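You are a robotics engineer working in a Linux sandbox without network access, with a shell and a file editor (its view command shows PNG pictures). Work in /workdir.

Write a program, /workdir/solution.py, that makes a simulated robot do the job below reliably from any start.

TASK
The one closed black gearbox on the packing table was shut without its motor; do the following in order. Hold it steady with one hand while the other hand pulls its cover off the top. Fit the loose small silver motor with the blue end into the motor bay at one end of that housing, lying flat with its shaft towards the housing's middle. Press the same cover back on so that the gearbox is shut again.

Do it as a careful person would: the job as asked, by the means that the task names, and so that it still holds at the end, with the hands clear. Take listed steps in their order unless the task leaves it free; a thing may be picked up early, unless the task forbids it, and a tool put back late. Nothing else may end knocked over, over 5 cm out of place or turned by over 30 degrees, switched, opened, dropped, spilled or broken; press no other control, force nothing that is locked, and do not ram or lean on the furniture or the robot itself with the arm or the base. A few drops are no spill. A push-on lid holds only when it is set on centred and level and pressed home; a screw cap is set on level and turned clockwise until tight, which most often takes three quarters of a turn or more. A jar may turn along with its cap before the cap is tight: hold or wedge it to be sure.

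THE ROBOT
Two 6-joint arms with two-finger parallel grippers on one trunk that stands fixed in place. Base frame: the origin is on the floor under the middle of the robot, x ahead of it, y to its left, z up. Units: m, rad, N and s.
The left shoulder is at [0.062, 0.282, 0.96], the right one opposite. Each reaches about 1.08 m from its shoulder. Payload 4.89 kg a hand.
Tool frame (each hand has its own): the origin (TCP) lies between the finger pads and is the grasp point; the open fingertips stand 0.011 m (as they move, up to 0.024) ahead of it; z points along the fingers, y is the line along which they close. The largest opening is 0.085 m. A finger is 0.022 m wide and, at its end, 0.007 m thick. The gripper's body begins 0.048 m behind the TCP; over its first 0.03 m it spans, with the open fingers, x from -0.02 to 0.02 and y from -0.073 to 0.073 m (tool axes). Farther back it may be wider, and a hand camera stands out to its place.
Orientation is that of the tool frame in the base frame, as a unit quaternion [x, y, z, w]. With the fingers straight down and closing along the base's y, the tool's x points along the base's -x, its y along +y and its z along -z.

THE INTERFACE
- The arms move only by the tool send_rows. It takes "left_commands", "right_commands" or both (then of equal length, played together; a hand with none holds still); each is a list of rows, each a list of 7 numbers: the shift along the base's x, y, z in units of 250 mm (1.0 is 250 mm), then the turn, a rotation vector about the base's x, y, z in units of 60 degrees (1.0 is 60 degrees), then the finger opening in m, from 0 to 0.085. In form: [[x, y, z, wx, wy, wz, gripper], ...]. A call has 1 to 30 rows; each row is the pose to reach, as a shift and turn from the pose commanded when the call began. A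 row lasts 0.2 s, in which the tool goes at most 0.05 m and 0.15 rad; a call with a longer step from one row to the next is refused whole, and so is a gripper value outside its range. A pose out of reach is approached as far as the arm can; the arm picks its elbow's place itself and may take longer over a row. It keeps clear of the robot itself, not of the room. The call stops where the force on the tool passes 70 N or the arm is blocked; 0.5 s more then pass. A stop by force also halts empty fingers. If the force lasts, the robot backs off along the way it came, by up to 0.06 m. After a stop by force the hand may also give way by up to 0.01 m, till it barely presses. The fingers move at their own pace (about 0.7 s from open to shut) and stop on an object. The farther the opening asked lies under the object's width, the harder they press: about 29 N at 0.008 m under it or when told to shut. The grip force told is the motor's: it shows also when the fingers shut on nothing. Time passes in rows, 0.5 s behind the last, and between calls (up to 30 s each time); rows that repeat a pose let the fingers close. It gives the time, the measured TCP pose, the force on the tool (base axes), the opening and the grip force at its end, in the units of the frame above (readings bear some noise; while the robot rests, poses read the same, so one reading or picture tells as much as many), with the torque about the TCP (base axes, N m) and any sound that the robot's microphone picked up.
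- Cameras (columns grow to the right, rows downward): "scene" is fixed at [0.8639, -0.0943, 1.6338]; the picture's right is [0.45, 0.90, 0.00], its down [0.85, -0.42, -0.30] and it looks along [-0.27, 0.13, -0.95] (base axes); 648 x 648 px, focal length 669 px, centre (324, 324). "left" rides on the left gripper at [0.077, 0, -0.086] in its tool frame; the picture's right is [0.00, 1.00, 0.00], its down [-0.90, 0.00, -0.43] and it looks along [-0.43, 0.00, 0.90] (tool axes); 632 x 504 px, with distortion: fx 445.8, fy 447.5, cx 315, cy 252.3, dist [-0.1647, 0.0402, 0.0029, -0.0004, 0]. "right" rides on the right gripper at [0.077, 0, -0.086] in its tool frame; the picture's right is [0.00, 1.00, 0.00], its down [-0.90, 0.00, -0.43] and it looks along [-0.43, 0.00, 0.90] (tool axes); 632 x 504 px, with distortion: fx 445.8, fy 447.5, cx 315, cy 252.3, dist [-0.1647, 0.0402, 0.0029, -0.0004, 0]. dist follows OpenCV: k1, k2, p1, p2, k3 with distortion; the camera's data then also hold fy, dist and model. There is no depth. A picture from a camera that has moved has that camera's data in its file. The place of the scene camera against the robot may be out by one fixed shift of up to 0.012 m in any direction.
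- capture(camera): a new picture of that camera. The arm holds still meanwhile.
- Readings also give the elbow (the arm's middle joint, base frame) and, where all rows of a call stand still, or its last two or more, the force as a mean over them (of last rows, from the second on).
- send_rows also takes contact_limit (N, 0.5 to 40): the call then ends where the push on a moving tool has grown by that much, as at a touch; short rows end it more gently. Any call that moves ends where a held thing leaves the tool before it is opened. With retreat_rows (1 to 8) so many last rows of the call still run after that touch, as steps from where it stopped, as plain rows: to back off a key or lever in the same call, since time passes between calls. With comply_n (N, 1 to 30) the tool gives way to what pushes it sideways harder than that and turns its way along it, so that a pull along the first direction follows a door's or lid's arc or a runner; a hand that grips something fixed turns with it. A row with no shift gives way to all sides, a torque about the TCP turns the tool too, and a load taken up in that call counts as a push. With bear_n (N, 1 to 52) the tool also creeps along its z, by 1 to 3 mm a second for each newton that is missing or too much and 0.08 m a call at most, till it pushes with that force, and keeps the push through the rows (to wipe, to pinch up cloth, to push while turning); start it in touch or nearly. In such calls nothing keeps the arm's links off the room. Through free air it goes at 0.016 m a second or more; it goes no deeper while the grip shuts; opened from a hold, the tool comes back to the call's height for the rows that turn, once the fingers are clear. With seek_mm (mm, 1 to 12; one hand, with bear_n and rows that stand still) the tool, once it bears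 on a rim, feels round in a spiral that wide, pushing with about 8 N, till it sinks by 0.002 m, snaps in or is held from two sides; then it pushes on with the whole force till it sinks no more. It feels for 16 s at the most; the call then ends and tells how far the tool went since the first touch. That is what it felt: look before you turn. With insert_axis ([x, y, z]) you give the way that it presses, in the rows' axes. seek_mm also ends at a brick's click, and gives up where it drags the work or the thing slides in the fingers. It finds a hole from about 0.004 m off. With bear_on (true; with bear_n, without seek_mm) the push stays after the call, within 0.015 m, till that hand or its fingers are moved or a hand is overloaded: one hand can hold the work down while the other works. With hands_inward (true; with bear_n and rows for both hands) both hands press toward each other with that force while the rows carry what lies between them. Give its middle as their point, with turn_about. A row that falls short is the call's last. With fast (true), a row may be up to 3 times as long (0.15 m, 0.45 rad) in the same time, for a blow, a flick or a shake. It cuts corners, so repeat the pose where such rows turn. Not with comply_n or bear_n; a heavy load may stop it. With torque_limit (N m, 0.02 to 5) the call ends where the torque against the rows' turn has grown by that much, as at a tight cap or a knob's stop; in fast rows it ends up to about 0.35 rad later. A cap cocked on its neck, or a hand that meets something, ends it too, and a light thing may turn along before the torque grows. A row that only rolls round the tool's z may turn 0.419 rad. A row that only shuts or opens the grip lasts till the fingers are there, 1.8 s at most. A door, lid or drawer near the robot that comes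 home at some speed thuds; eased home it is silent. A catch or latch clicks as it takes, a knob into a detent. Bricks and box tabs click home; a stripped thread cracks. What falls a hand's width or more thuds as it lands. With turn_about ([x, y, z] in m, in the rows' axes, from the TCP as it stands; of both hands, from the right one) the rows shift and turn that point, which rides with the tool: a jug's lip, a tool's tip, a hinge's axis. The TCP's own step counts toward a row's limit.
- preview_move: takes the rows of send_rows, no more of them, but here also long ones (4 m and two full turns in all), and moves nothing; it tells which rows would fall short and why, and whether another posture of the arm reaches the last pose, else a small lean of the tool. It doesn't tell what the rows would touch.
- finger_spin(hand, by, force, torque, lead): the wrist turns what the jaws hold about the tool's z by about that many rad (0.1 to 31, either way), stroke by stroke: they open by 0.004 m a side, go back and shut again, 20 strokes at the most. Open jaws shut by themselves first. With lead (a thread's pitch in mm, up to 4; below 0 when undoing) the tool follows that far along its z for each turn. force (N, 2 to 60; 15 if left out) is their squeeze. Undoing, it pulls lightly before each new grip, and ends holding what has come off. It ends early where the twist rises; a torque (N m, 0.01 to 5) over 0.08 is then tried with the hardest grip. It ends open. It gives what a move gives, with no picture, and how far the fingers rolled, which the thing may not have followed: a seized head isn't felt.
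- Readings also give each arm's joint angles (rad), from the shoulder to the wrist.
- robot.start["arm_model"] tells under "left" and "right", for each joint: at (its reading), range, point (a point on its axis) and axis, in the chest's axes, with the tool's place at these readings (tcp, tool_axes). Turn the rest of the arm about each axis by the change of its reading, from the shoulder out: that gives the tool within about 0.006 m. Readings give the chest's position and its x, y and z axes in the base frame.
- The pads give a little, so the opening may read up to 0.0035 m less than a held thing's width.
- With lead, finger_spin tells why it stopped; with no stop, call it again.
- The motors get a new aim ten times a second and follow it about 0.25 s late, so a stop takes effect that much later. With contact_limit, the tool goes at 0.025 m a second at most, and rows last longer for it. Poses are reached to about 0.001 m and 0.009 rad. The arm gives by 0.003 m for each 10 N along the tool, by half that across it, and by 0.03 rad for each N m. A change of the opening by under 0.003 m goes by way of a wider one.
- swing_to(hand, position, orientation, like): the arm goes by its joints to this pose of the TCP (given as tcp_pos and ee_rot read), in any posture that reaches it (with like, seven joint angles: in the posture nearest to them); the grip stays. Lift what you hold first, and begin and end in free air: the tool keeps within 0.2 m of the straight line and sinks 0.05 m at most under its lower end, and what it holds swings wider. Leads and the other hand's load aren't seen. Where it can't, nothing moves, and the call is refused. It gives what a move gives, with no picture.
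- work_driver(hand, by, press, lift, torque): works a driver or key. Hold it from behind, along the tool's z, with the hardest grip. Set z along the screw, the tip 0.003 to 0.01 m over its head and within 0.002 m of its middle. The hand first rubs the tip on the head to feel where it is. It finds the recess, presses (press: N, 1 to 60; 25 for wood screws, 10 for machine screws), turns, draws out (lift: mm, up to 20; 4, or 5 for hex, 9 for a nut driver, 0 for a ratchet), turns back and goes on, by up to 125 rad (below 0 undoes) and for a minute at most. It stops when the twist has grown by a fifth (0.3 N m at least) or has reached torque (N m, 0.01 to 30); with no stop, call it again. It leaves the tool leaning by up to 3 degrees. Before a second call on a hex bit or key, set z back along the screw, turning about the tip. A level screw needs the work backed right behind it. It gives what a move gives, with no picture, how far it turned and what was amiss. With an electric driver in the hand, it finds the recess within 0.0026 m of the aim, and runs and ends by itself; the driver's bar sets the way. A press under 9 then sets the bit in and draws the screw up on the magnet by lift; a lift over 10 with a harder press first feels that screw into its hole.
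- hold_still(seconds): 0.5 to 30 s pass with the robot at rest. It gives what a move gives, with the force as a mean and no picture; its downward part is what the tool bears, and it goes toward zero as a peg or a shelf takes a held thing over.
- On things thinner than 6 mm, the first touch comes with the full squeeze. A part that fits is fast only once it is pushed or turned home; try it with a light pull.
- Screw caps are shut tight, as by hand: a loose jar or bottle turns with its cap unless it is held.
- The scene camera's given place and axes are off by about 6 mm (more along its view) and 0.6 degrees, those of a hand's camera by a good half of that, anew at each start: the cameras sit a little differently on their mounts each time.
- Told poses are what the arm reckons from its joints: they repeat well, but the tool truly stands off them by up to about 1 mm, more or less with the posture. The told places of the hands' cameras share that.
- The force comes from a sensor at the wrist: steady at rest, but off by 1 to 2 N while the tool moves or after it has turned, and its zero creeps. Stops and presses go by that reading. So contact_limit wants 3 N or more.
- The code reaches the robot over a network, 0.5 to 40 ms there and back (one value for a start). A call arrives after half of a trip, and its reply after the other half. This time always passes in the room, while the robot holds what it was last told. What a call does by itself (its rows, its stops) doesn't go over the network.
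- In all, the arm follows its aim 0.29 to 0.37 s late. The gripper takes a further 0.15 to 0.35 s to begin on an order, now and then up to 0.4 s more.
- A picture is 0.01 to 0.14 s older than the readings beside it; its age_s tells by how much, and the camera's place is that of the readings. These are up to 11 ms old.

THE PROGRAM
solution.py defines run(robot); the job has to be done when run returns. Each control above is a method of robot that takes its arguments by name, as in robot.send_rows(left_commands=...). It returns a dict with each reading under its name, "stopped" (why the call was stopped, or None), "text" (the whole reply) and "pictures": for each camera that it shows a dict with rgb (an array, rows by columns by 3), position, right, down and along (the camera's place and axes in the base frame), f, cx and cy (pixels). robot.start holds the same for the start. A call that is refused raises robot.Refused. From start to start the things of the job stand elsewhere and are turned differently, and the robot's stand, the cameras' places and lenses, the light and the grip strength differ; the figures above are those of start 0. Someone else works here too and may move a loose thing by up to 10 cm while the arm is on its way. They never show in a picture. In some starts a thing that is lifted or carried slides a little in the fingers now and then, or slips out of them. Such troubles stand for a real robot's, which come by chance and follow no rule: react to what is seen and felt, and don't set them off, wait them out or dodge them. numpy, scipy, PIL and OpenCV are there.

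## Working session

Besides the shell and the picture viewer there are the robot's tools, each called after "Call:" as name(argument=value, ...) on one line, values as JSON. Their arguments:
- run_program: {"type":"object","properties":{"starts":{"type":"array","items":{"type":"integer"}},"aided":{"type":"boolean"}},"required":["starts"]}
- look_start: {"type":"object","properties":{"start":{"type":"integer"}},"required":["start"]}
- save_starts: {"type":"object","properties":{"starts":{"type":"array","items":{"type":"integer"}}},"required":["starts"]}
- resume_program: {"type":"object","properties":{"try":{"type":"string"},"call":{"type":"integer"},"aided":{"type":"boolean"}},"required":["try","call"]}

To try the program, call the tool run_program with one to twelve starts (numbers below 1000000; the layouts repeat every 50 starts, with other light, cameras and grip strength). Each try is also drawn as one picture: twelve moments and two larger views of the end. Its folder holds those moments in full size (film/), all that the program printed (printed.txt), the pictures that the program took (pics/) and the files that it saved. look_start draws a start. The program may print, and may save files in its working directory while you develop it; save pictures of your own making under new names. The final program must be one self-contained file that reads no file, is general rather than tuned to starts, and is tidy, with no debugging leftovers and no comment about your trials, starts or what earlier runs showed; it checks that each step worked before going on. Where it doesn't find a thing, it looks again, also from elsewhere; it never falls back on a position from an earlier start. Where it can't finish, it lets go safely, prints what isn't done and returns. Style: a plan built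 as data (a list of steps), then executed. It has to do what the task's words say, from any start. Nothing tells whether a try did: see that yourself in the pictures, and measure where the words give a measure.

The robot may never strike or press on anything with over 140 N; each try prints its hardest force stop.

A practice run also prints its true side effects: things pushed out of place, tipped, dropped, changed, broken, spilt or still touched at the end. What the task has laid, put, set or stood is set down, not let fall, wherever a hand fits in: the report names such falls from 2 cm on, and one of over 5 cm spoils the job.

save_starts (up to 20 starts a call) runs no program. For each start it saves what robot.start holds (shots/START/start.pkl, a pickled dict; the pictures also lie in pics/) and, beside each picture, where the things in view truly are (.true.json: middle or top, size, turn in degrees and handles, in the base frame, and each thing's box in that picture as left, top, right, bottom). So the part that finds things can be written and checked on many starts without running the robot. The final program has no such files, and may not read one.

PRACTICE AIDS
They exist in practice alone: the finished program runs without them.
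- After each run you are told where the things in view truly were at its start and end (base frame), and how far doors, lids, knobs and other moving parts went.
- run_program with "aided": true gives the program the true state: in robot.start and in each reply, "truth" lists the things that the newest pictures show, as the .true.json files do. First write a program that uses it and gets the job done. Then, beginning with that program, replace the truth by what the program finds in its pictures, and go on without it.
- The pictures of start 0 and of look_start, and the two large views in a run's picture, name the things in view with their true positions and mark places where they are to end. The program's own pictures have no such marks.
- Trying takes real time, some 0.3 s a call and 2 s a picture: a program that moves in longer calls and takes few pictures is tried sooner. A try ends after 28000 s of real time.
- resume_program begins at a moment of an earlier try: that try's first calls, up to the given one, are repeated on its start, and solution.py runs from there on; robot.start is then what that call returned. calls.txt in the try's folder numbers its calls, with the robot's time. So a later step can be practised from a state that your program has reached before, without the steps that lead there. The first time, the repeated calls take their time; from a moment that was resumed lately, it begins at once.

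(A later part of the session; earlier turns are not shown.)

Call:
run_program(starts=[4232,5003,5111,5218,5326,5434])

```text
start 4232: the program ran to its end; ended at 256 s after 154 calls; force stops 0; side effects: none; picture: runs/032_start4232/film.png
truly, at the start (base frame, m): closed gearbox middle [0.758, 0.02, 0.765], turned 45.0 degrees; toy motor middle [0.86, 0.014, 0.768], turned -86.0 degrees; motor bay top [0.731, -0.008, 0.762], turned 45.0 degrees; top left spares cabinet drawer middle [0.932, 0.218, 1.008], slid to 0.0 (shut 0.0, open 0.125); second left spares cabinet drawer middle [0.932, 0.218, 0.935], slid to 0.0 (shut 0.0, open 0.125); gearbox cover middle [0.758, 0.02, 0.776], turned 45.0 degrees; third left spares cabinet drawer middle [0.932, 0.218, 0.862], slid to 0.0 (shut 0.0, open 0.125); bottom left spares cabinet drawer middle [0.932, 0.218, 0.789], slid to 0.0 (shut 0.0, open 0.125); top second spares cabinet drawer middle [1.0, 0.149, 1.008], slid to 0.0 (shut 0.0, open 0.125); second second spares cabinet drawer middle [1.0, 0.149, 0.935], slid to 0.0 (shut 0.0, open 0.125)
truly, at the end (base frame, m): closed gearbox middle [0.761, 0.021, 0.765], turned 45.0 degrees; toy motor middle [0.735, -0.006, 0.77], turned 45.0 degrees; motor bay top [0.734, -0.007, 0.762], turned 45.0 degrees; gearbox cover middle [0.761, 0.021, 0.776], turned 45.0 degrees; second left spares cabinet drawer middle [0.932, 0.218, 0.935], slid to 0.0 (shut 0.0, open 0.125); third left spares cabinet drawer middle [0.932, 0.218, 0.862], slid to 0.0 (shut 0.0, open 0.125); second second spares cabinet drawer middle [1.0, 0.149, 0.935], slid to 0.0 (shut 0.0, open 0.125); top left spares cabinet drawer middle [0.932, 0.218, 1.008], slid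 to 0.0 (shut 0.0, open 0.125); third second spares cabinet drawer middle [1.0, 0.149, 0.862], slid to 0.0 (shut 0.0, open 0.125); top second spares cabinet drawer middle [1.0, 0.149, 1.008], slid to 0.0 (shut 0.0, open 0.125); bottom left spares cabinet drawer middle [0.932, 0.218, 0.789], slid to 0.0 (shut 0.0, open 0.125); bottom second spares cabinet drawer middle [1.0, 0.149, 0.789], slid to 0.0 (shut 0.0, open 0.125); second third spares cabinet drawer middle [1.069, 0.081, 0.935], slid to 0.0 (shut 0.0, open 0.125); third third spares cabinet drawer middle [1.069, 0.081, 0.862], slid to 0.0 (shut 0.0, open 0.125); top third spares cabinet drawer middle [1.069, 0.081, 1.008], slid to 0.0 (shut 0.0, open 0.125); bottom third spares cabinet drawer middle [1.069, 0.081, 0.789], slid to 0.0 (shut 0.0, open 0.125)
truly, parts that move: top left spares cabinet drawer slides from 0 (shut) to 125 (open) mm: 0 at the start, 0 to 0 on the way, 0 at the end; second left spares cabinet drawer slides from 0 (shut) to 125 (open) mm: 0 at the start, 0 to 0 on the way, 0 at the end; third left spares cabinet drawer slides from 0 (shut) to 125 (open) mm: 0 at the start, 0 to 0 on the way, 0 at the end; bottom left spares cabinet drawer slides from 0 (shut) to 125 (open) mm: 0 at the start, 0 to 0 on the way, 0 at the end; top second spares cabinet drawer slides from 0 (shut) to 125 (open) mm: 0 at the start, 0 to 0 on the way, 0 at the end; second second spares cabinet drawer slides from 0 (shut) to 125 (open) mm: 0 at the start, 0 to 0 on the way, 0 at the end; third second spares cabinet drawer slides from 0 (shut) to 125 (open) mm: 0 at the start, 0 to 0 on the way, 0 at the end; bottom second spares cabinet drawer slides from 0 (shut) to 125 (open) mm: 0 at the start, 0 to 0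 on the way, 0 at the end
The motor is fitted and the gearbox is shut.

start 5003: the program ran to its end; ended at 299 s after 183 calls; force stops 0; side effects: none; picture: runs/032_start5003/film.png
truly, at the start (base frame, m): closed gearbox middle [0.842, -0.134, 0.765], turned 45.0 degrees; toy motor middle [0.759, -0.052, 0.768], turned -163.0 degrees; motor bay top [0.814, -0.161, 0.762], turned 45.0 degrees; top left spares cabinet drawer middle [0.896, 0.183, 1.008], slid to 0.0 (shut 0.0, open 0.125); second left spares cabinet drawer middle [0.896, 0.183, 0.935], slid to 0.0 (shut 0.0, open 0.125); third left spares cabinet drawer middle [0.896, 0.183, 0.862], slid to 0.0 (shut 0.0, open 0.125); gearbox cover middle [0.842, -0.134, 0.776], turned 45.0 degrees; top second spares cabinet drawer middle [0.965, 0.115, 1.008], slid to 0.0 (shut 0.0, open 0.125); second second spares cabinet drawer middle [0.965, 0.115, 0.935], slid to 0.0 (shut 0.0, open 0.125); bottom left spares cabinet drawer middle [0.896, 0.183, 0.789], slid to 0.0 (shut 0.0, open 0.125); third second spares cabinet drawer middle [0.965, 0.115, 0.862], slid to 0.0 (shut 0.0, open 0.125)
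truly, at the end (base frame, m): closed gearbox middle [0.843, -0.131, 0.765], turned 45.0 degrees; toy motor middle [0.816, -0.157, 0.77], turned 45.0 degrees; motor bay top [0.815, -0.158, 0.762], turned 45.0 degrees; gearbox cover middle [0.843, -0.131, 0.776], turned 45.0 degrees; second third spares cabinet drawer middle [1.033, 0.046, 0.935], slid to 0.0 (shut 0.0, open 0.125); toothed rack middle [1.005, 0.016, 0.775], turned -29.0 degrees; third third spares cabinet drawer middle [1.033, 0.046, 0.862], slid to 0.0 (shut 0.0, open 0.125); second second spares cabinet drawer middle [0.965, 0.115, 0.935], slid to 0.0 (shut 0.0, open 0.125); top third spares cabinet drawer middle [1.033, 0.046, 1.008], slid to 0.0 (shut 0.0, open 0.125); third second spares cabinet drawer middle [0.965, 0.115, 0.862], slid to 0.0 (shut 0.0, open 0.125); third right spares cabinet drawer middle [1.102, -0.023, 0.862], slid to 0.0 (shut 0.0, open 0.125); top second spares cabinet drawer middle [0.965, 0.115, 1.008], slid to 0.0 (shut 0.0, open 0.125); bottom third spares cabinet drawer middle [1.033, 0.046, 0.789], slid to 0.0 (shut 0.0, open 0.125); toothed rack middle [1.033, 0.039, 0.775], turned -52.0 degrees; bottom second spares cabinet drawer middle [0.965, 0.115, 0.789], slid to 0.0 (shut 0.0, open 0.125); bottom right spares cabinet drawer middle [1.102, -0.023, 0.789], slid to 0.0 (shut 0.0, open 0.125)
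truly, parts that move: top left spares cabinet drawer slides from 0 (shut) to 125 (open) mm: 0 at the start, 0 to 0 on the way, 0 at the end; second left spares cabinet drawer slides from 0 (shut) to 125 (open) mm: 0 at the start, 0 to 0 on the way, 0 at the end; third left spares cabinet drawer slides from 0 (shut) to 125 (open) mm: 0 at the start, 0 to 0 on the way, 0 at the end; top second spares cabinet drawer slides from 0 (shut) to 125 (open) mm: 0 at the start, 0 to 0 on the way, 0 at the end; second second spares cabinet drawer slides from 0 (shut) to 125 (open) mm: 0 at the start, 0 to 0 on the way, 0 at the end; bottom left spares cabinet drawer slides from 0 (shut) to 125 (open) mm: 0 at the start, 0 to 0 on the way, 0 at the end; third second spares cabinet drawer slides from 0 (shut) to 125 (open) mm: 0 at the start, 0 to 0 on the way, 0 at the end; bottom second spares cabinet drawer slides from 0 (shut) to 125 (open) mm: 0 at the start, 0 to 0 on the way, 0 at the end
Could not bring the gearbox to the holding hand: the gearbox slipped out of the fingers.
The motor is fitted and the gearbox is shut.

start 5111: the program ran to its end; ended at 263 s after 146 calls; force stops 0; side effects: housing shut tipped; housing shut was pushed out of place; picture: runs/032_start5111/film.png
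truly, at the start (base frame, m): closed gearbox middle [0.693, -0.056, 0.765], turned 45.0 degrees; toy motor middle [0.791, 0.056, 0.768], turned -129.0 degrees; motor bay top [0.666, -0.084, 0.762], turned 45.0 degrees; top left spares cabinet drawer middle [0.861, 0.148, 1.008], slid to 0.0 (shut 0.0, open 0.125); second left spares cabinet drawer middle [0.861, 0.148, 0.935], slid to 0.0 (shut 0.0, open 0.125); third left spares cabinet drawer middle [0.861, 0.148, 0.862], slid to 0.0 (shut 0.0, open 0.125); second second spares cabinet drawer middle [0.929, 0.079, 0.935], slid to 0.0 (shut 0.0, open 0.125); bottom left spares cabinet drawer middle [0.861, 0.148, 0.789], slid to 0.0 (shut 0.0, open 0.125); gearbox cover middle [0.693, -0.056, 0.776], turned 45.0 degrees; third second spares cabinet drawer middle [0.929, 0.079, 0.862], slid to 0.0 (shut 0.0, open 0.125); bottom second spares cabinet drawer middle [0.929, 0.079, 0.789], slid to 0.0 (shut 0.0, open 0.125)
truly, at the end (base frame, m): closed gearbox middle [0.641, 0.051, 0.773], turned 68.0 degrees; toy motor middle [0.791, 0.056, 0.768], turned -129.0 degrees; motor bay top [0.629, 0.014, 0.773], turned 68.0 degrees; gearbox cover middle [0.631, 0.055, 0.773], turned 68.0 degrees; top left spares cabinet drawer middle [0.861, 0.148, 1.008], slid to 0.0 (shut 0.0, open 0.125); second left spares cabinet drawer middle [0.861, 0.148, 0.935], slid to 0.0 (shut 0.0, open 0.125); third left spares cabinet drawer middle [0.861, 0.148, 0.862], slid to 0.0 (shut 0.0, open 0.125); bottom left spares cabinet drawer middle [0.861, 0.148, 0.789], slid to 0.0 (shut 0.0, open 0.125); second second spares cabinet drawer middle [0.929, 0.079, 0.935], slid to 0.0 (shut 0.0, open 0.125); third second spares cabinet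 drawer middle [0.929, 0.079, 0.862], slid to 0.0 (shut 0.0, open 0.125)
truly, parts that move: top left spares cabinet drawer slides from 0 (shut) to 125 (open) mm: 0 at the start, 0 to 0 on the way, 0 at the end; second left spares cabinet drawer slides from 0 (shut) to 125 (open) mm: 0 at the start, 0 to 0 on the way, 0 at the end; third left spares cabinet drawer slides from 0 (shut) to 125 (open) mm: 0 at the start, 0 to 0 on the way, 0 at the end; second second spares cabinet drawer slides from 0 (shut) to 125 (open) mm: 0 at the start, 0 to 0 on the way, 0 at the end; bottom left spares cabinet drawer slides from 0 (shut) to 125 (open) mm: 0 at the start, 0 to 0 on the way, 0 at the end; third second spares cabinet drawer slides from 0 (shut) to 125 (open) mm: 0 at the start, 0 to 0 on the way, 0 at the end; bottom second spares cabinet drawer slides from 0 (shut) to 125 (open) mm: 0 at the start, 0 to 0 on the way, 0 at the end; second third spares cabinet drawer slides from 0 (shut) to 125 (open) mm: 0 at the start, 0 to 0 on the way, 0 at the end
Could not bring the gearbox to the holding hand: the gearbox slipped out of the fingers.
Could not bring the gearbox to the holding hand: the gearbox is nowhere to be seen.
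Could not bring the gearbox to the holding hand: the gearbox is nowhere to be seen.
Could not bring the gearbox to the holding hand: the gearbox is nowhere to be seen.
Could not bring the gearbox to the holding hand: the gearbox is nowhere to be seen.
Could not bring the gearbox to the holding hand: the gearbox is nowhere to be seen.
Could not bring the gearbox to the holding hand: the gearbox is nowhere to be seen.
Could not bring the gearbox to the holding hand: the gearbox is nowhere to be seen.
Not done: bring the gearbox to the holding hand, hold the housing, pull the cover off, clear the motor bay, put the motor into its bay, seat the motor, press the cover back on, put the gearbox back, withdraw the hand.

start 5218: the program ran to its end; ended at 342 s after 212 calls; force stops 0; side effects: none; picture: runs/032_start5218/film.png
truly, at the start (base frame, m): closed gearbox middle [0.747, -0.04, 0.765], turned 45.0 degrees; toy motor middle [0.829, -0.044, 0.768], turned -128.0 degrees; motor bay top [0.719, -0.067, 0.762], turned 45.0 degrees; top left spares cabinet drawer middle [0.896, 0.183, 1.008], slid to 0.0 (shut 0.0, open 0.125); second left spares cabinet drawer middle [0.896, 0.183, 0.935], slid to 0.0 (shut 0.0, open 0.125); third left spares cabinet drawer middle [0.896, 0.183, 0.862], slid to 0.0 (shut 0.0, open 0.125); gearbox cover middle [0.747, -0.04, 0.776], turned 45.0 degrees; top second spares cabinet drawer middle [0.965, 0.114, 1.008], slid to 0.0 (shut 0.0, open 0.125); second second spares cabinet drawer middle [0.965, 0.114, 0.935], slid to 0.0 (shut 0.0, open 0.125); bottom left spares cabinet drawer middle [0.896, 0.183, 0.789], slid to 0.0 (shut 0.0, open 0.125); third second spares cabinet drawer middle [0.965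, 0.114, 0.862], slid to 0.0 (shut 0.0, open 0.125)
truly, at the end (base frame, m): closed gearbox middle [0.75, -0.036, 0.765], turned 45.0 degrees; motor bay top [0.723, -0.063, 0.762], turned 45.0 degrees; gearbox cover middle [0.75, -0.036, 0.776], turned 45.0 degrees; second second spares cabinet drawer middle [0.965, 0.114, 0.935], slid to 0.0 (shut 0.0, open 0.125); second left spares cabinet drawer middle [0.896, 0.183, 0.935], slid to 0.0 (shut 0.0, open 0.125); third second spares cabinet drawer middle [0.965, 0.114, 0.862], slid to 0.0 (shut 0.0, open 0.125); third left spares cabinet drawer middle [0.896, 0.183, 0.862], slid to 0.0 (shut 0.0, open 0.125); top second spares cabinet drawer middle [0.965, 0.114, 1.008], slid to 0.0 (shut 0.0, open 0.125); top left spares cabinet drawer middle [0.896, 0.183, 1.008], slid to 0.0 (shut 0.0, open 0.125); bottom second spares cabinet drawer middle [0.965, 0.114, 0.789], slid to 0.0 (shut 0.0, open 0.125); bottom left spares cabinet drawer middle [0.896, 0.183, 0.789], slid to 0.0 (shut 0.0, open 0.125); second third spares cabinet drawer middle [1.033, 0.046, 0.935], slid to 0.0 (shut 0.0, open 0.125); third third spares cabinet drawer middle [1.033, 0.046, 0.862], slid to 0.0 (shut 0.0, open 0.125); bottom third spares cabinet drawer middle [1.033, 0.046, 0.789], slid to 0.0 (shut 0.0, open 0.125); third right spares cabinet drawer middle [1.102, -0.023, 0.862], slid to 0.0 (shut 0.0, open 0.125); bottom right spares cabinet drawer middle [1.102, -0.023, 0.789], slid to 0.0 (shut 0.0, open 0.125)
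truly, parts that move: top left spares cabinet drawer slides from 0 (shut) to 125 (open) mm: 0 at the start, 0 to 0 on the way, 0 at the end; second left spares cabinet drawer slides from 0 (shut) to 125 (open) mm: 0 at the start, 0 to 0 on the way, 0 at the end; third left spares cabinet drawer slides from 0 (shut) to 125 (open) mm: 0 at the start, 0 to 0 on the way, 0 at the end; top second spares cabinet drawer slides from 0 (shut) to 125 (open) mm: 0 at the start, 0 to 0 on the way, 0 at the end; second second spares cabinet drawer slides from 0 (shut) to 125 (open) mm: 0 at the start, 0 to 0 on the way, 0 at the end; bottom left spares cabinet drawer slides from 0 (shut) to 125 (open) mm: 0 at the start, 0 to 0 on the way, 0 at the end; third second spares cabinet drawer slides from 0 (shut) to 125 (open) mm: 0 at the start, 0 to 0 on the way, 0 at the end; bottom second spares cabinet drawer slides from 0 (shut) to 125 (open) mm: 0 at the start, 0 to 0 on the way, 0 at the end
Could not bring the gearbox to the holding hand: the gearbox slipped out of the fingers.
Could not put the motor into its bay: the motor does not go down into the bay.
Could not clear the motor bay: the motor slipped out of the fingers.
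Could not clear the motor bay: the motor lay against the housing.
The motor is fitted and the gearbox is shut.

start 5326: the program ran to its end; ended at 241 s after 151 calls; force stops 0; side effects: none; picture: runs/032_start5326/film.png
truly, at the start (base frame, m): closed gearbox middle [0.849, -0.142, 0.765], turned 45.0 degrees; toy motor middle [0.706, 0.078, 0.768], turned 31.0 degrees; motor bay top [0.822, -0.169, 0.762], turned 45.0 degrees; top left spares cabinet drawer middle [0.896, 0.183, 1.008], slid to 0.0 (shut 0.0, open 0.125); second left spares cabinet drawer middle [0.896, 0.183, 0.935], slid to 0.0 (shut 0.0, open 0.125); third left spares cabinet drawer middle [0.896, 0.183, 0.862], slid to 0.0 (shut 0.0, open 0.125); gearbox cover middle [0.849, -0.142, 0.776], turned 45.0 degrees; top second spares cabinet drawer middle [0.965, 0.115, 1.008], slid to 0.0 (shut 0.0, open 0.125)
truly, at the end (base frame, m): closed gearbox middle [0.852, -0.138, 0.765], turned 45.0 degrees; toy motor middle [0.826, -0.165, 0.77], turned 45.0 degrees; motor bay top [0.824, -0.165, 0.762], turned 45.0 degrees; gearbox cover middle [0.852, -0.138, 0.776], turned 45.0 degrees; second third spares cabinet drawer middle [1.033, 0.046, 0.935], slid to 0.0 (shut 0.0, open 0.125); toothed rack middle [1.005, 0.016, 0.775], turned -29.0 degrees; third third spares cabinet drawer middle [1.033, 0.046, 0.862], slid to 0.0 (shut 0.0, open 0.125); top third spares cabinet drawer middle [1.033, 0.046, 1.008], slid to 0.0 (shut 0.0, open 0.125); second right spares cabinet drawer middle [1.102, -0.023, 0.935], slid to 0.0 (shut 0.0, open 0.125); second second spares cabinet drawer middle [0.965, 0.115, 0.935], slid to 0.0 (shut 0.0, open 0.125); third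 right spares cabinet drawer middle [1.102, -0.023, 0.862], slid to 0.0 (shut 0.0, open 0.125); third second spares cabinet drawer middle [0.965, 0.115, 0.862], slid to 0.0 (shut 0.0, open 0.125); top right spares cabinet drawer middle [1.102, -0.023, 1.008], slid to 0.0 (shut 0.0, open 0.125); top second spares cabinet drawer middle [0.965, 0.115, 1.008], slid to 0.0 (shut 0.0, open 0.125); bottom third spares cabinet drawer middle [1.033, 0.046, 0.789], slid to 0.0 (shut 0.0, open 0.125); toothed rack middle [1.033, 0.039, 0.775], turned -52.0 degrees
truly, parts that move: top left spares cabinet drawer slides from 0 (shut) to 125 (open) mm: 0 at the start, 0 to 0 on the way, 0 at the end; second left spares cabinet drawer slides from 0 (shut) to 125 (open) mm: 0 at the start, 0 to 0 on the way, 0 at the end; third left spares cabinet drawer slides from 0 (shut) to 125 (open) mm: 0 at the start, 0 to 0 on the way, 0 at the end; top second spares cabinet drawer slides from 0 (shut) to 125 (open) mm: 0 at the start, 0 to 0 on the way, 0 at the end; bottom left spares cabinet drawer slides from 0 (shut) to 125 (open) mm: 0 at the start, 0 to 0 on the way, 0 at the end; second second spares cabinet drawer slides from 0 (shut) to 125 (open) mm: 0 at the start, 0 to 0 on the way, 0 at the end; third second spares cabinet drawer slides from 0 (shut) to 125 (open) mm: 0 at the start, 0 to 0 on the way, 0 at the end; bottom second spares cabinet drawer slides from 0 (shut) to 125 (open) mm: 0 at the start, 0 to 0 on the way, 0 at the end
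The motor is fitted and the gearbox is shut.

start 5434: the program ran to its end; ended at 271 s after 168 calls; force stops 0; side effects: none; picture: runs/032_start5434/film.png
truly, at the start (base frame, m): closed gearbox middle [0.914, -0.277, 0.765], turned 45.0 degrees; toy motor middle [0.952, -0.173, 0.768], turned 102.0 degrees; motor bay top [0.886, -0.304, 0.762], turned 45.0 degrees; top left spares cabinet drawer middle [0.896, 0.112, 1.008], slid to 0.0 (shut 0.0, open 0.125); second left spares cabinet drawer middle [0.896, 0.112, 0.935], slid to 0.0 (shut 0.0, open 0.125); third left spares cabinet drawer middle [0.896, 0.112, 0.862], slid to 0.0 (shut 0.0, open 0.125); gearbox cover middle [0.914, -0.277, 0.776], turned 45.0 degrees; top second spares cabinet drawer middle [0.965, 0.044, 1.008], slid to 0.0 (shut 0.0, open 0.125); second second spares cabinet drawer middle [0.965, 0.044, 0.935], slid to 0.0 (shut 0.0, open 0.125); bottom left spares cabinet drawer middle [0.896, 0.112, 0.789], slid to 0.0 (shut 0.0, open 0.125)
truly, at the end (base frame, m): closed gearbox middle [0.917, -0.274, 0.765], turned 45.0 degrees; toy motor middle [0.891, -0.301, 0.77], turned 46.0 degrees; motor bay top [0.89, -0.302, 0.762], turned 45.0 degrees; gearbox cover middle [0.917, -0.274, 0.776], turned 46.0 degrees; second right spares cabinet drawer middle [1.102, -0.093, 0.935], slid to 0.0 (shut 0.0, open 0.125); third right spares cabinet drawer middle [1.102, -0.093, 0.862], slid to 0.0 (shut 0.0, open 0.125); top right spares cabinet drawer middle [1.102, -0.093, 1.008], slid to 0.0 (shut 0.0, open 0.125); second third spares cabinet drawer middle [1.033, -0.025, 0.935], slid to 0.0 (shut 0.0, open 0.125); toothed rack middle [1.005, -0.054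, 0.775], turned -29.0 degrees; third third spares cabinet drawer middle [1.033, -0.025, 0.862], slid to 0.0 (shut 0.0, open 0.125); top third spares cabinet drawer middle [1.033, -0.025, 1.008], slid to 0.0 (shut 0.0, open 0.125); bottom right spares cabinet drawer middle [1.102, -0.093, 0.789], slid to 0.0 (shut 0.0, open 0.125); bottom third spares cabinet drawer middle [1.033, -0.025, 0.789], slid to 0.0 (shut 0.0, open 0.125); toothed rack middle [1.033, -0.031, 0.775], turned -52.0 degrees; second second spares cabinet drawer middle [0.965, 0.044, 0.935], slid to 0.0 (shut 0.0, open 0.125); third second spares cabinet drawer middle [0.965, 0.044, 0.862], slid to 0.0 (shut 0.0, open 0.125)
truly, parts that move: top left spares cabinet drawer slides from 0 (shut) to 125 (open) mm: 0 at the start, 0 to 0 on the way, 0 at the end; second left spares cabinet drawer slides from 0 (shut) to 125 (open) mm: 0 at the start, 0 to 0 on the way, 0 at the end; third left spares cabinet drawer slides from 0 (shut) to 125 (open) mm: 0 at the start, 0 to 0 on the way, 0 at the end; top second spares cabinet drawer slides from 0 (shut) to 125 (open) mm: 0 at the start, 0 to 0 on the way, 0 at the end; second second spares cabinet drawer slides from 0 (shut) to 125 (open) mm: 0 at the start, 0 to 0 on the way, 0 at the end; bottom left spares cabinet drawer slides from 0 (shut) to 125 (open) mm: 0 at the start, 0 to 0 on the way, 0 at the end; third second spares cabinet drawer slides from 0 (shut) to 125 (open) mm: 0 at the start, 0 to 0 on the way, 0 at the end; bottom second spares cabinet drawer slides from 0 (shut) to 125 (open) mm: 0 at the start, 0 to 0 on the way, 0 at the end
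The motor is fitted and the gearbox is shut.
```

View /workdir/runs/032_start5111/film.png

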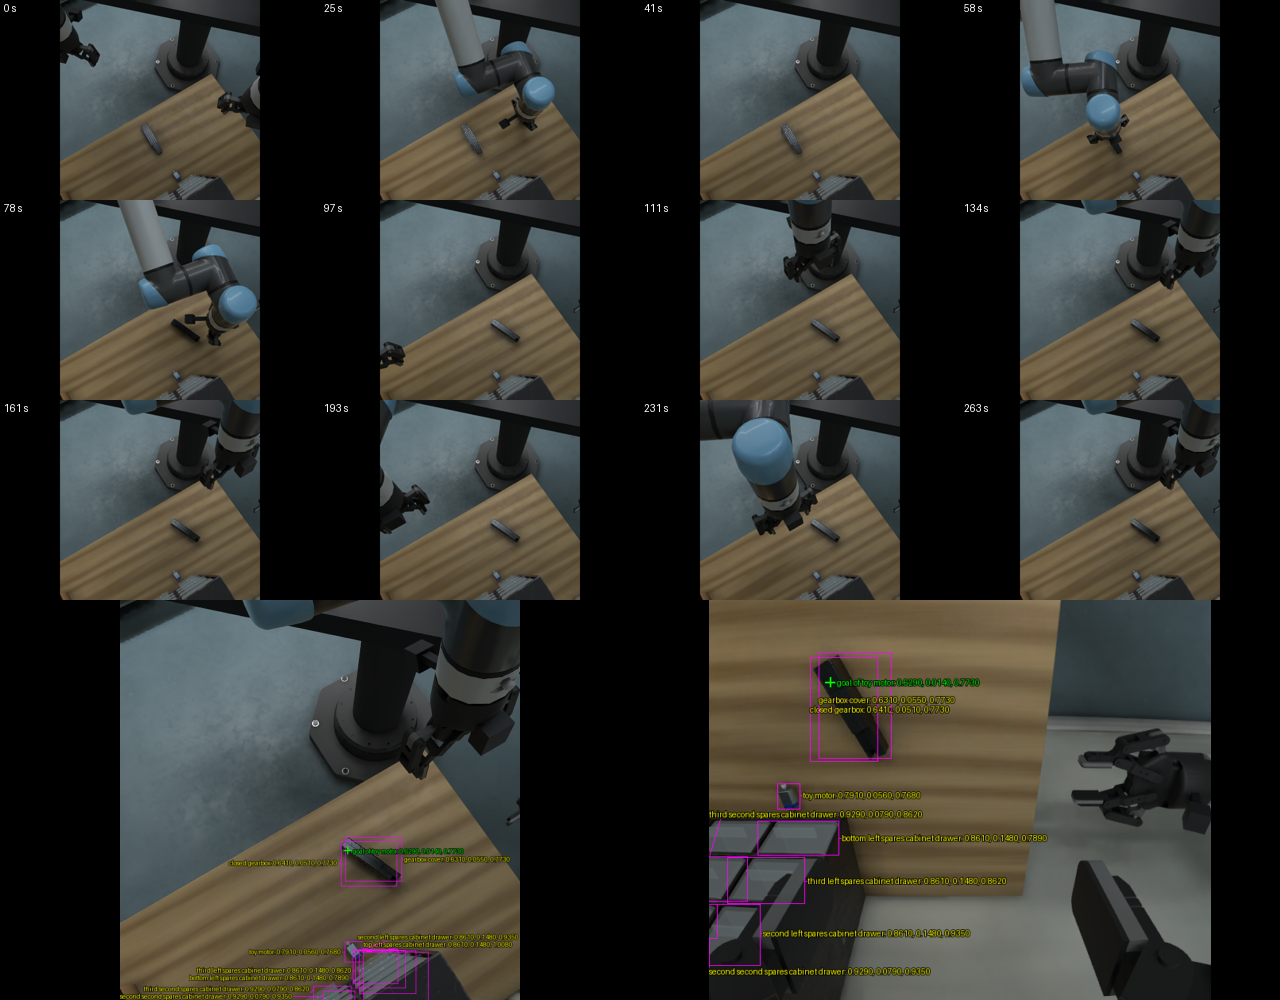

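```bash
cd /workdir && ls runs/032_start5111 runs/032_start5111/pics runs/032_start5218/pics; sed -n 1,70p runs/032_start5111/calls.txt
```

```text
runs/032_start5111:
calls.txt
film
film.png
pics
printed.txt
solution.py

runs/032_start5111/pics:
000_left.json
000_left.png
000_right.json
000_right.png
000_scene.json
000_scene.png
005_left.json
005_left.png
011_right.json
011_right.png
019_right.json
019_right.png
023_right.json
023_right.png
025_right.json
025_right.png
028_right.json
028_right.png
038_right.json
038_right.png
054_right.json
054_right.png
058_right.json
058_right.png
061_right.json
061_right.png
063_right.json
063_right.png
066_right.json
066_right.png
068_right.json
068_right.png
071_right.json
071_right.png
077_right.json
077_right.png
079_right.json
079_right.png
082_right.json
082_right.png
084_right.json
084_right.png
087_right.json
087_right.png
089_right.json
089_right.png
095_right.json
095_right.png
098_right.json
098_right.png
100_right.json
100_right.png
102_right.json
102_right.png
105_right.json
105_right.png
107_right.json
107_right.png
113_right.json
113_right.png
115_right.json
115_right.png
118_right.json
118_right.png
120_right.json
120_right.png
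122_right.json
122_right.png
125_right.json
125_right.png
130_right.json
130_right.png
133_right.json
133_right.png
135_right.json
135_right.png
137_right.json
137_right.png
140_right.json
140_right.png
142_right.json
142_right.png
148_right.json
148_right.png
150_right.json
150_right.png
152_right.json
152_right.png
154_right.json
154_right.png
157_right.json
157_right.png
159_right.json
159_right.png
164_right.json
164_right.png
167_right.json
167_right.png
169_right.json
169_right.png
171_right.json
171_right.png
173_right.json
173_right.png
176_right.json
176_right.png

runs/032_start5218/pics:
000_left.json
000_left.png
000_right.json
000_right.png
000_scene.json
000_scene.png
004_left.json
004_left.png
011_right.json
011_right.png
019_right.json
019_right.png
023_right.json
023_right.png
025_right.json
025_right.png
028_right.json
028_right.png
038_right.json
038_right.png
056_right.json
056_right.png
079_right.json
079_right.png
081_right.json
081_right.png
091_right.json
091_right.png
106_right.json
106_right.png
109_right.json
109_right.png
111_right.json
111_right.png
116_right.json
116_right.png
143_right.json
143_right.png
158_right.json
158_right.png
160_right.json
160_right.png
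163_right.json
163_right.png
166_right.json
166_right.png
193_right.json
193_right.png
201_right.json
201_right.png
204_right.json
204_right.png
214_right.json
214_right.png
229_right.json
229_right.png
248_right.json
248_right.png
1 2.1 s send_rows
2 3.9 s send_rows
3 5.5 s send_rows
4 5.5 s capture
5 7.9 s send_rows
6 9.2 s send_rows
7 14.1 s send_rows
8 16.0 s send_rows
9 16.0 s capture
10 18.4 s send_rows
11 24.9 s send_rows
12 26.2 s send_rows
13 28.4 s send_rows
14 30.5 s send_rows
15 30.5 s capture
16 31.9 s send_rows
17 35.6 s send_rows
18 35.6 s capture
19 38.4 s send_rows
20 38.4 s capture
21 41.0 s send_rows
22 41.0 s capture
23 46.3 s swing_to
24 48.2 s send_rows
25 50.1 s send_rows
26 51.8 s send_rows
27 53.8 s send_rows
28 57.6 s send_rows
29 57.7 s capture
30 60.8 s send_rows
31 61.9 s send_rows
32 64.4 s send_rows
33 65.5 s send_rows
34 67.6 s send_rows
35 68.7 s send_rows
36 71.3 s send_rows
37 72.6 s send_rows
38 74.5 s send_rows
39 76.0 s send_rows
40 77.7 s send_rows
41 78.8 s send_rows
42 78.8 s capture
43 83.1 s send_rows
44 86.0 s send_rows
45 86.0 s capture
46 89.9 s send_rows
47 89.9 s capture
48 93.7 s send_rows
49 93.7 s capture
50 96.8 s send_rows
51 96.8 s capture
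52 100.4 s send_rows
53 100.4 s capture
54 104.2 s send_rows
55 104.2 s capture
56 107.0 s send_rows
57 108.1 s send_rows
58 109.4 s send_rows
59 111.3 s send_rows
60 111.3 s capture
61 115.5 s send_rows
62 115.5 s capture
63 119.3 s send_rows
64 119.3 s capture
65 122.8 s send_rows
66 122.8 s capture
67 126.7 s send_rows
68 126.7 s capture
69 130.4 s send_rows
70 130.4 s capture
```

```bash
cd /workdir && python3 -c "
from PIL import Image
def sheet(run,names,out,cols=4,s=.5):
    ims=[Image.open(f'runs/{run}/pics/{n}_right.png').convert('RGB') for n in names]
    w,h=int(632*s),int(504*s)
    S=Image.new('RGB',(w*cols,h*((len(ims)+cols-1)//cols)))
    for i,im in enumerate(ims): S.paste(im.resize((w,h)),(w*(i%cols),h*(i//cols)))
    S.save(out)
sheet('032_start5218',['106','109','111','116','143','158','160','163','166','193','201','204','214','229','248'],'/tmp/a.png')
sheet('032_start5111',['038','054'],'/tmp/b.png',2,1)
"; sed -n 85,185p runs/032_start5218/calls.txt | tr '\n' ';' | sed 's/ s send_rows//g'
```

```text
85 143.8 s capture;86 147.2;87 147.2 s capture;88 148.5;89 148.6 s capture;90 150.4;91 157.1;92 159.8;93 159.8 s capture;94 161.9;95 162.9;96 165.4;97 166.5;98 167.8;99 169.1;100 171.0;101 172.1;102 178.8;103 181.4;104 182.5;105 183.8;106 185.1;107 186.4;108 188.8;109 190.1;110 191.2;111 192.7;112 194.0;113 195.9;114 197.2;115 198.9;116 198.9 s capture;117 200.1;118 201.9;119 203.2;120 204.3;121 210.4;122 212.1;123 215.5;124 216.8;125 218.9;126 220.2;127 221.3;128 223.0;129 223.0 s capture;130 224.3;131 224.4 s capture;132 226.1;133 228.0;134 228.0 s capture;135 230.5;136 232.2;137 232.2 s capture;138 234.9;139 236.0;140 238.5;141 239.6;142 240.8;143 242.7;144 243.8;145 245.5;146 246.6;147 247.9;148 249.2;149 250.4;150 253.5;151 254.8;152 256.1;153 257.4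;154 258.7;155 259.9;156 261.2;157 262.5;158 264.2;159 265.9;160 267.4;161 267.4 s capture;162 269.2;163 270.6;164 272.1;165 274.9;166 276.0;167 277.5;168 277.5 s capture;169 279.5;170 281.2;171 281.2 s capture;172 282.9;173 284.0;174 286.5;175 287.6;176 288.8;177 290.7;178 291.8;179 293.3;180 293.3 s capture;181 294.7;182 295.9;183 297.2;184 298.5;185 301.4;
```

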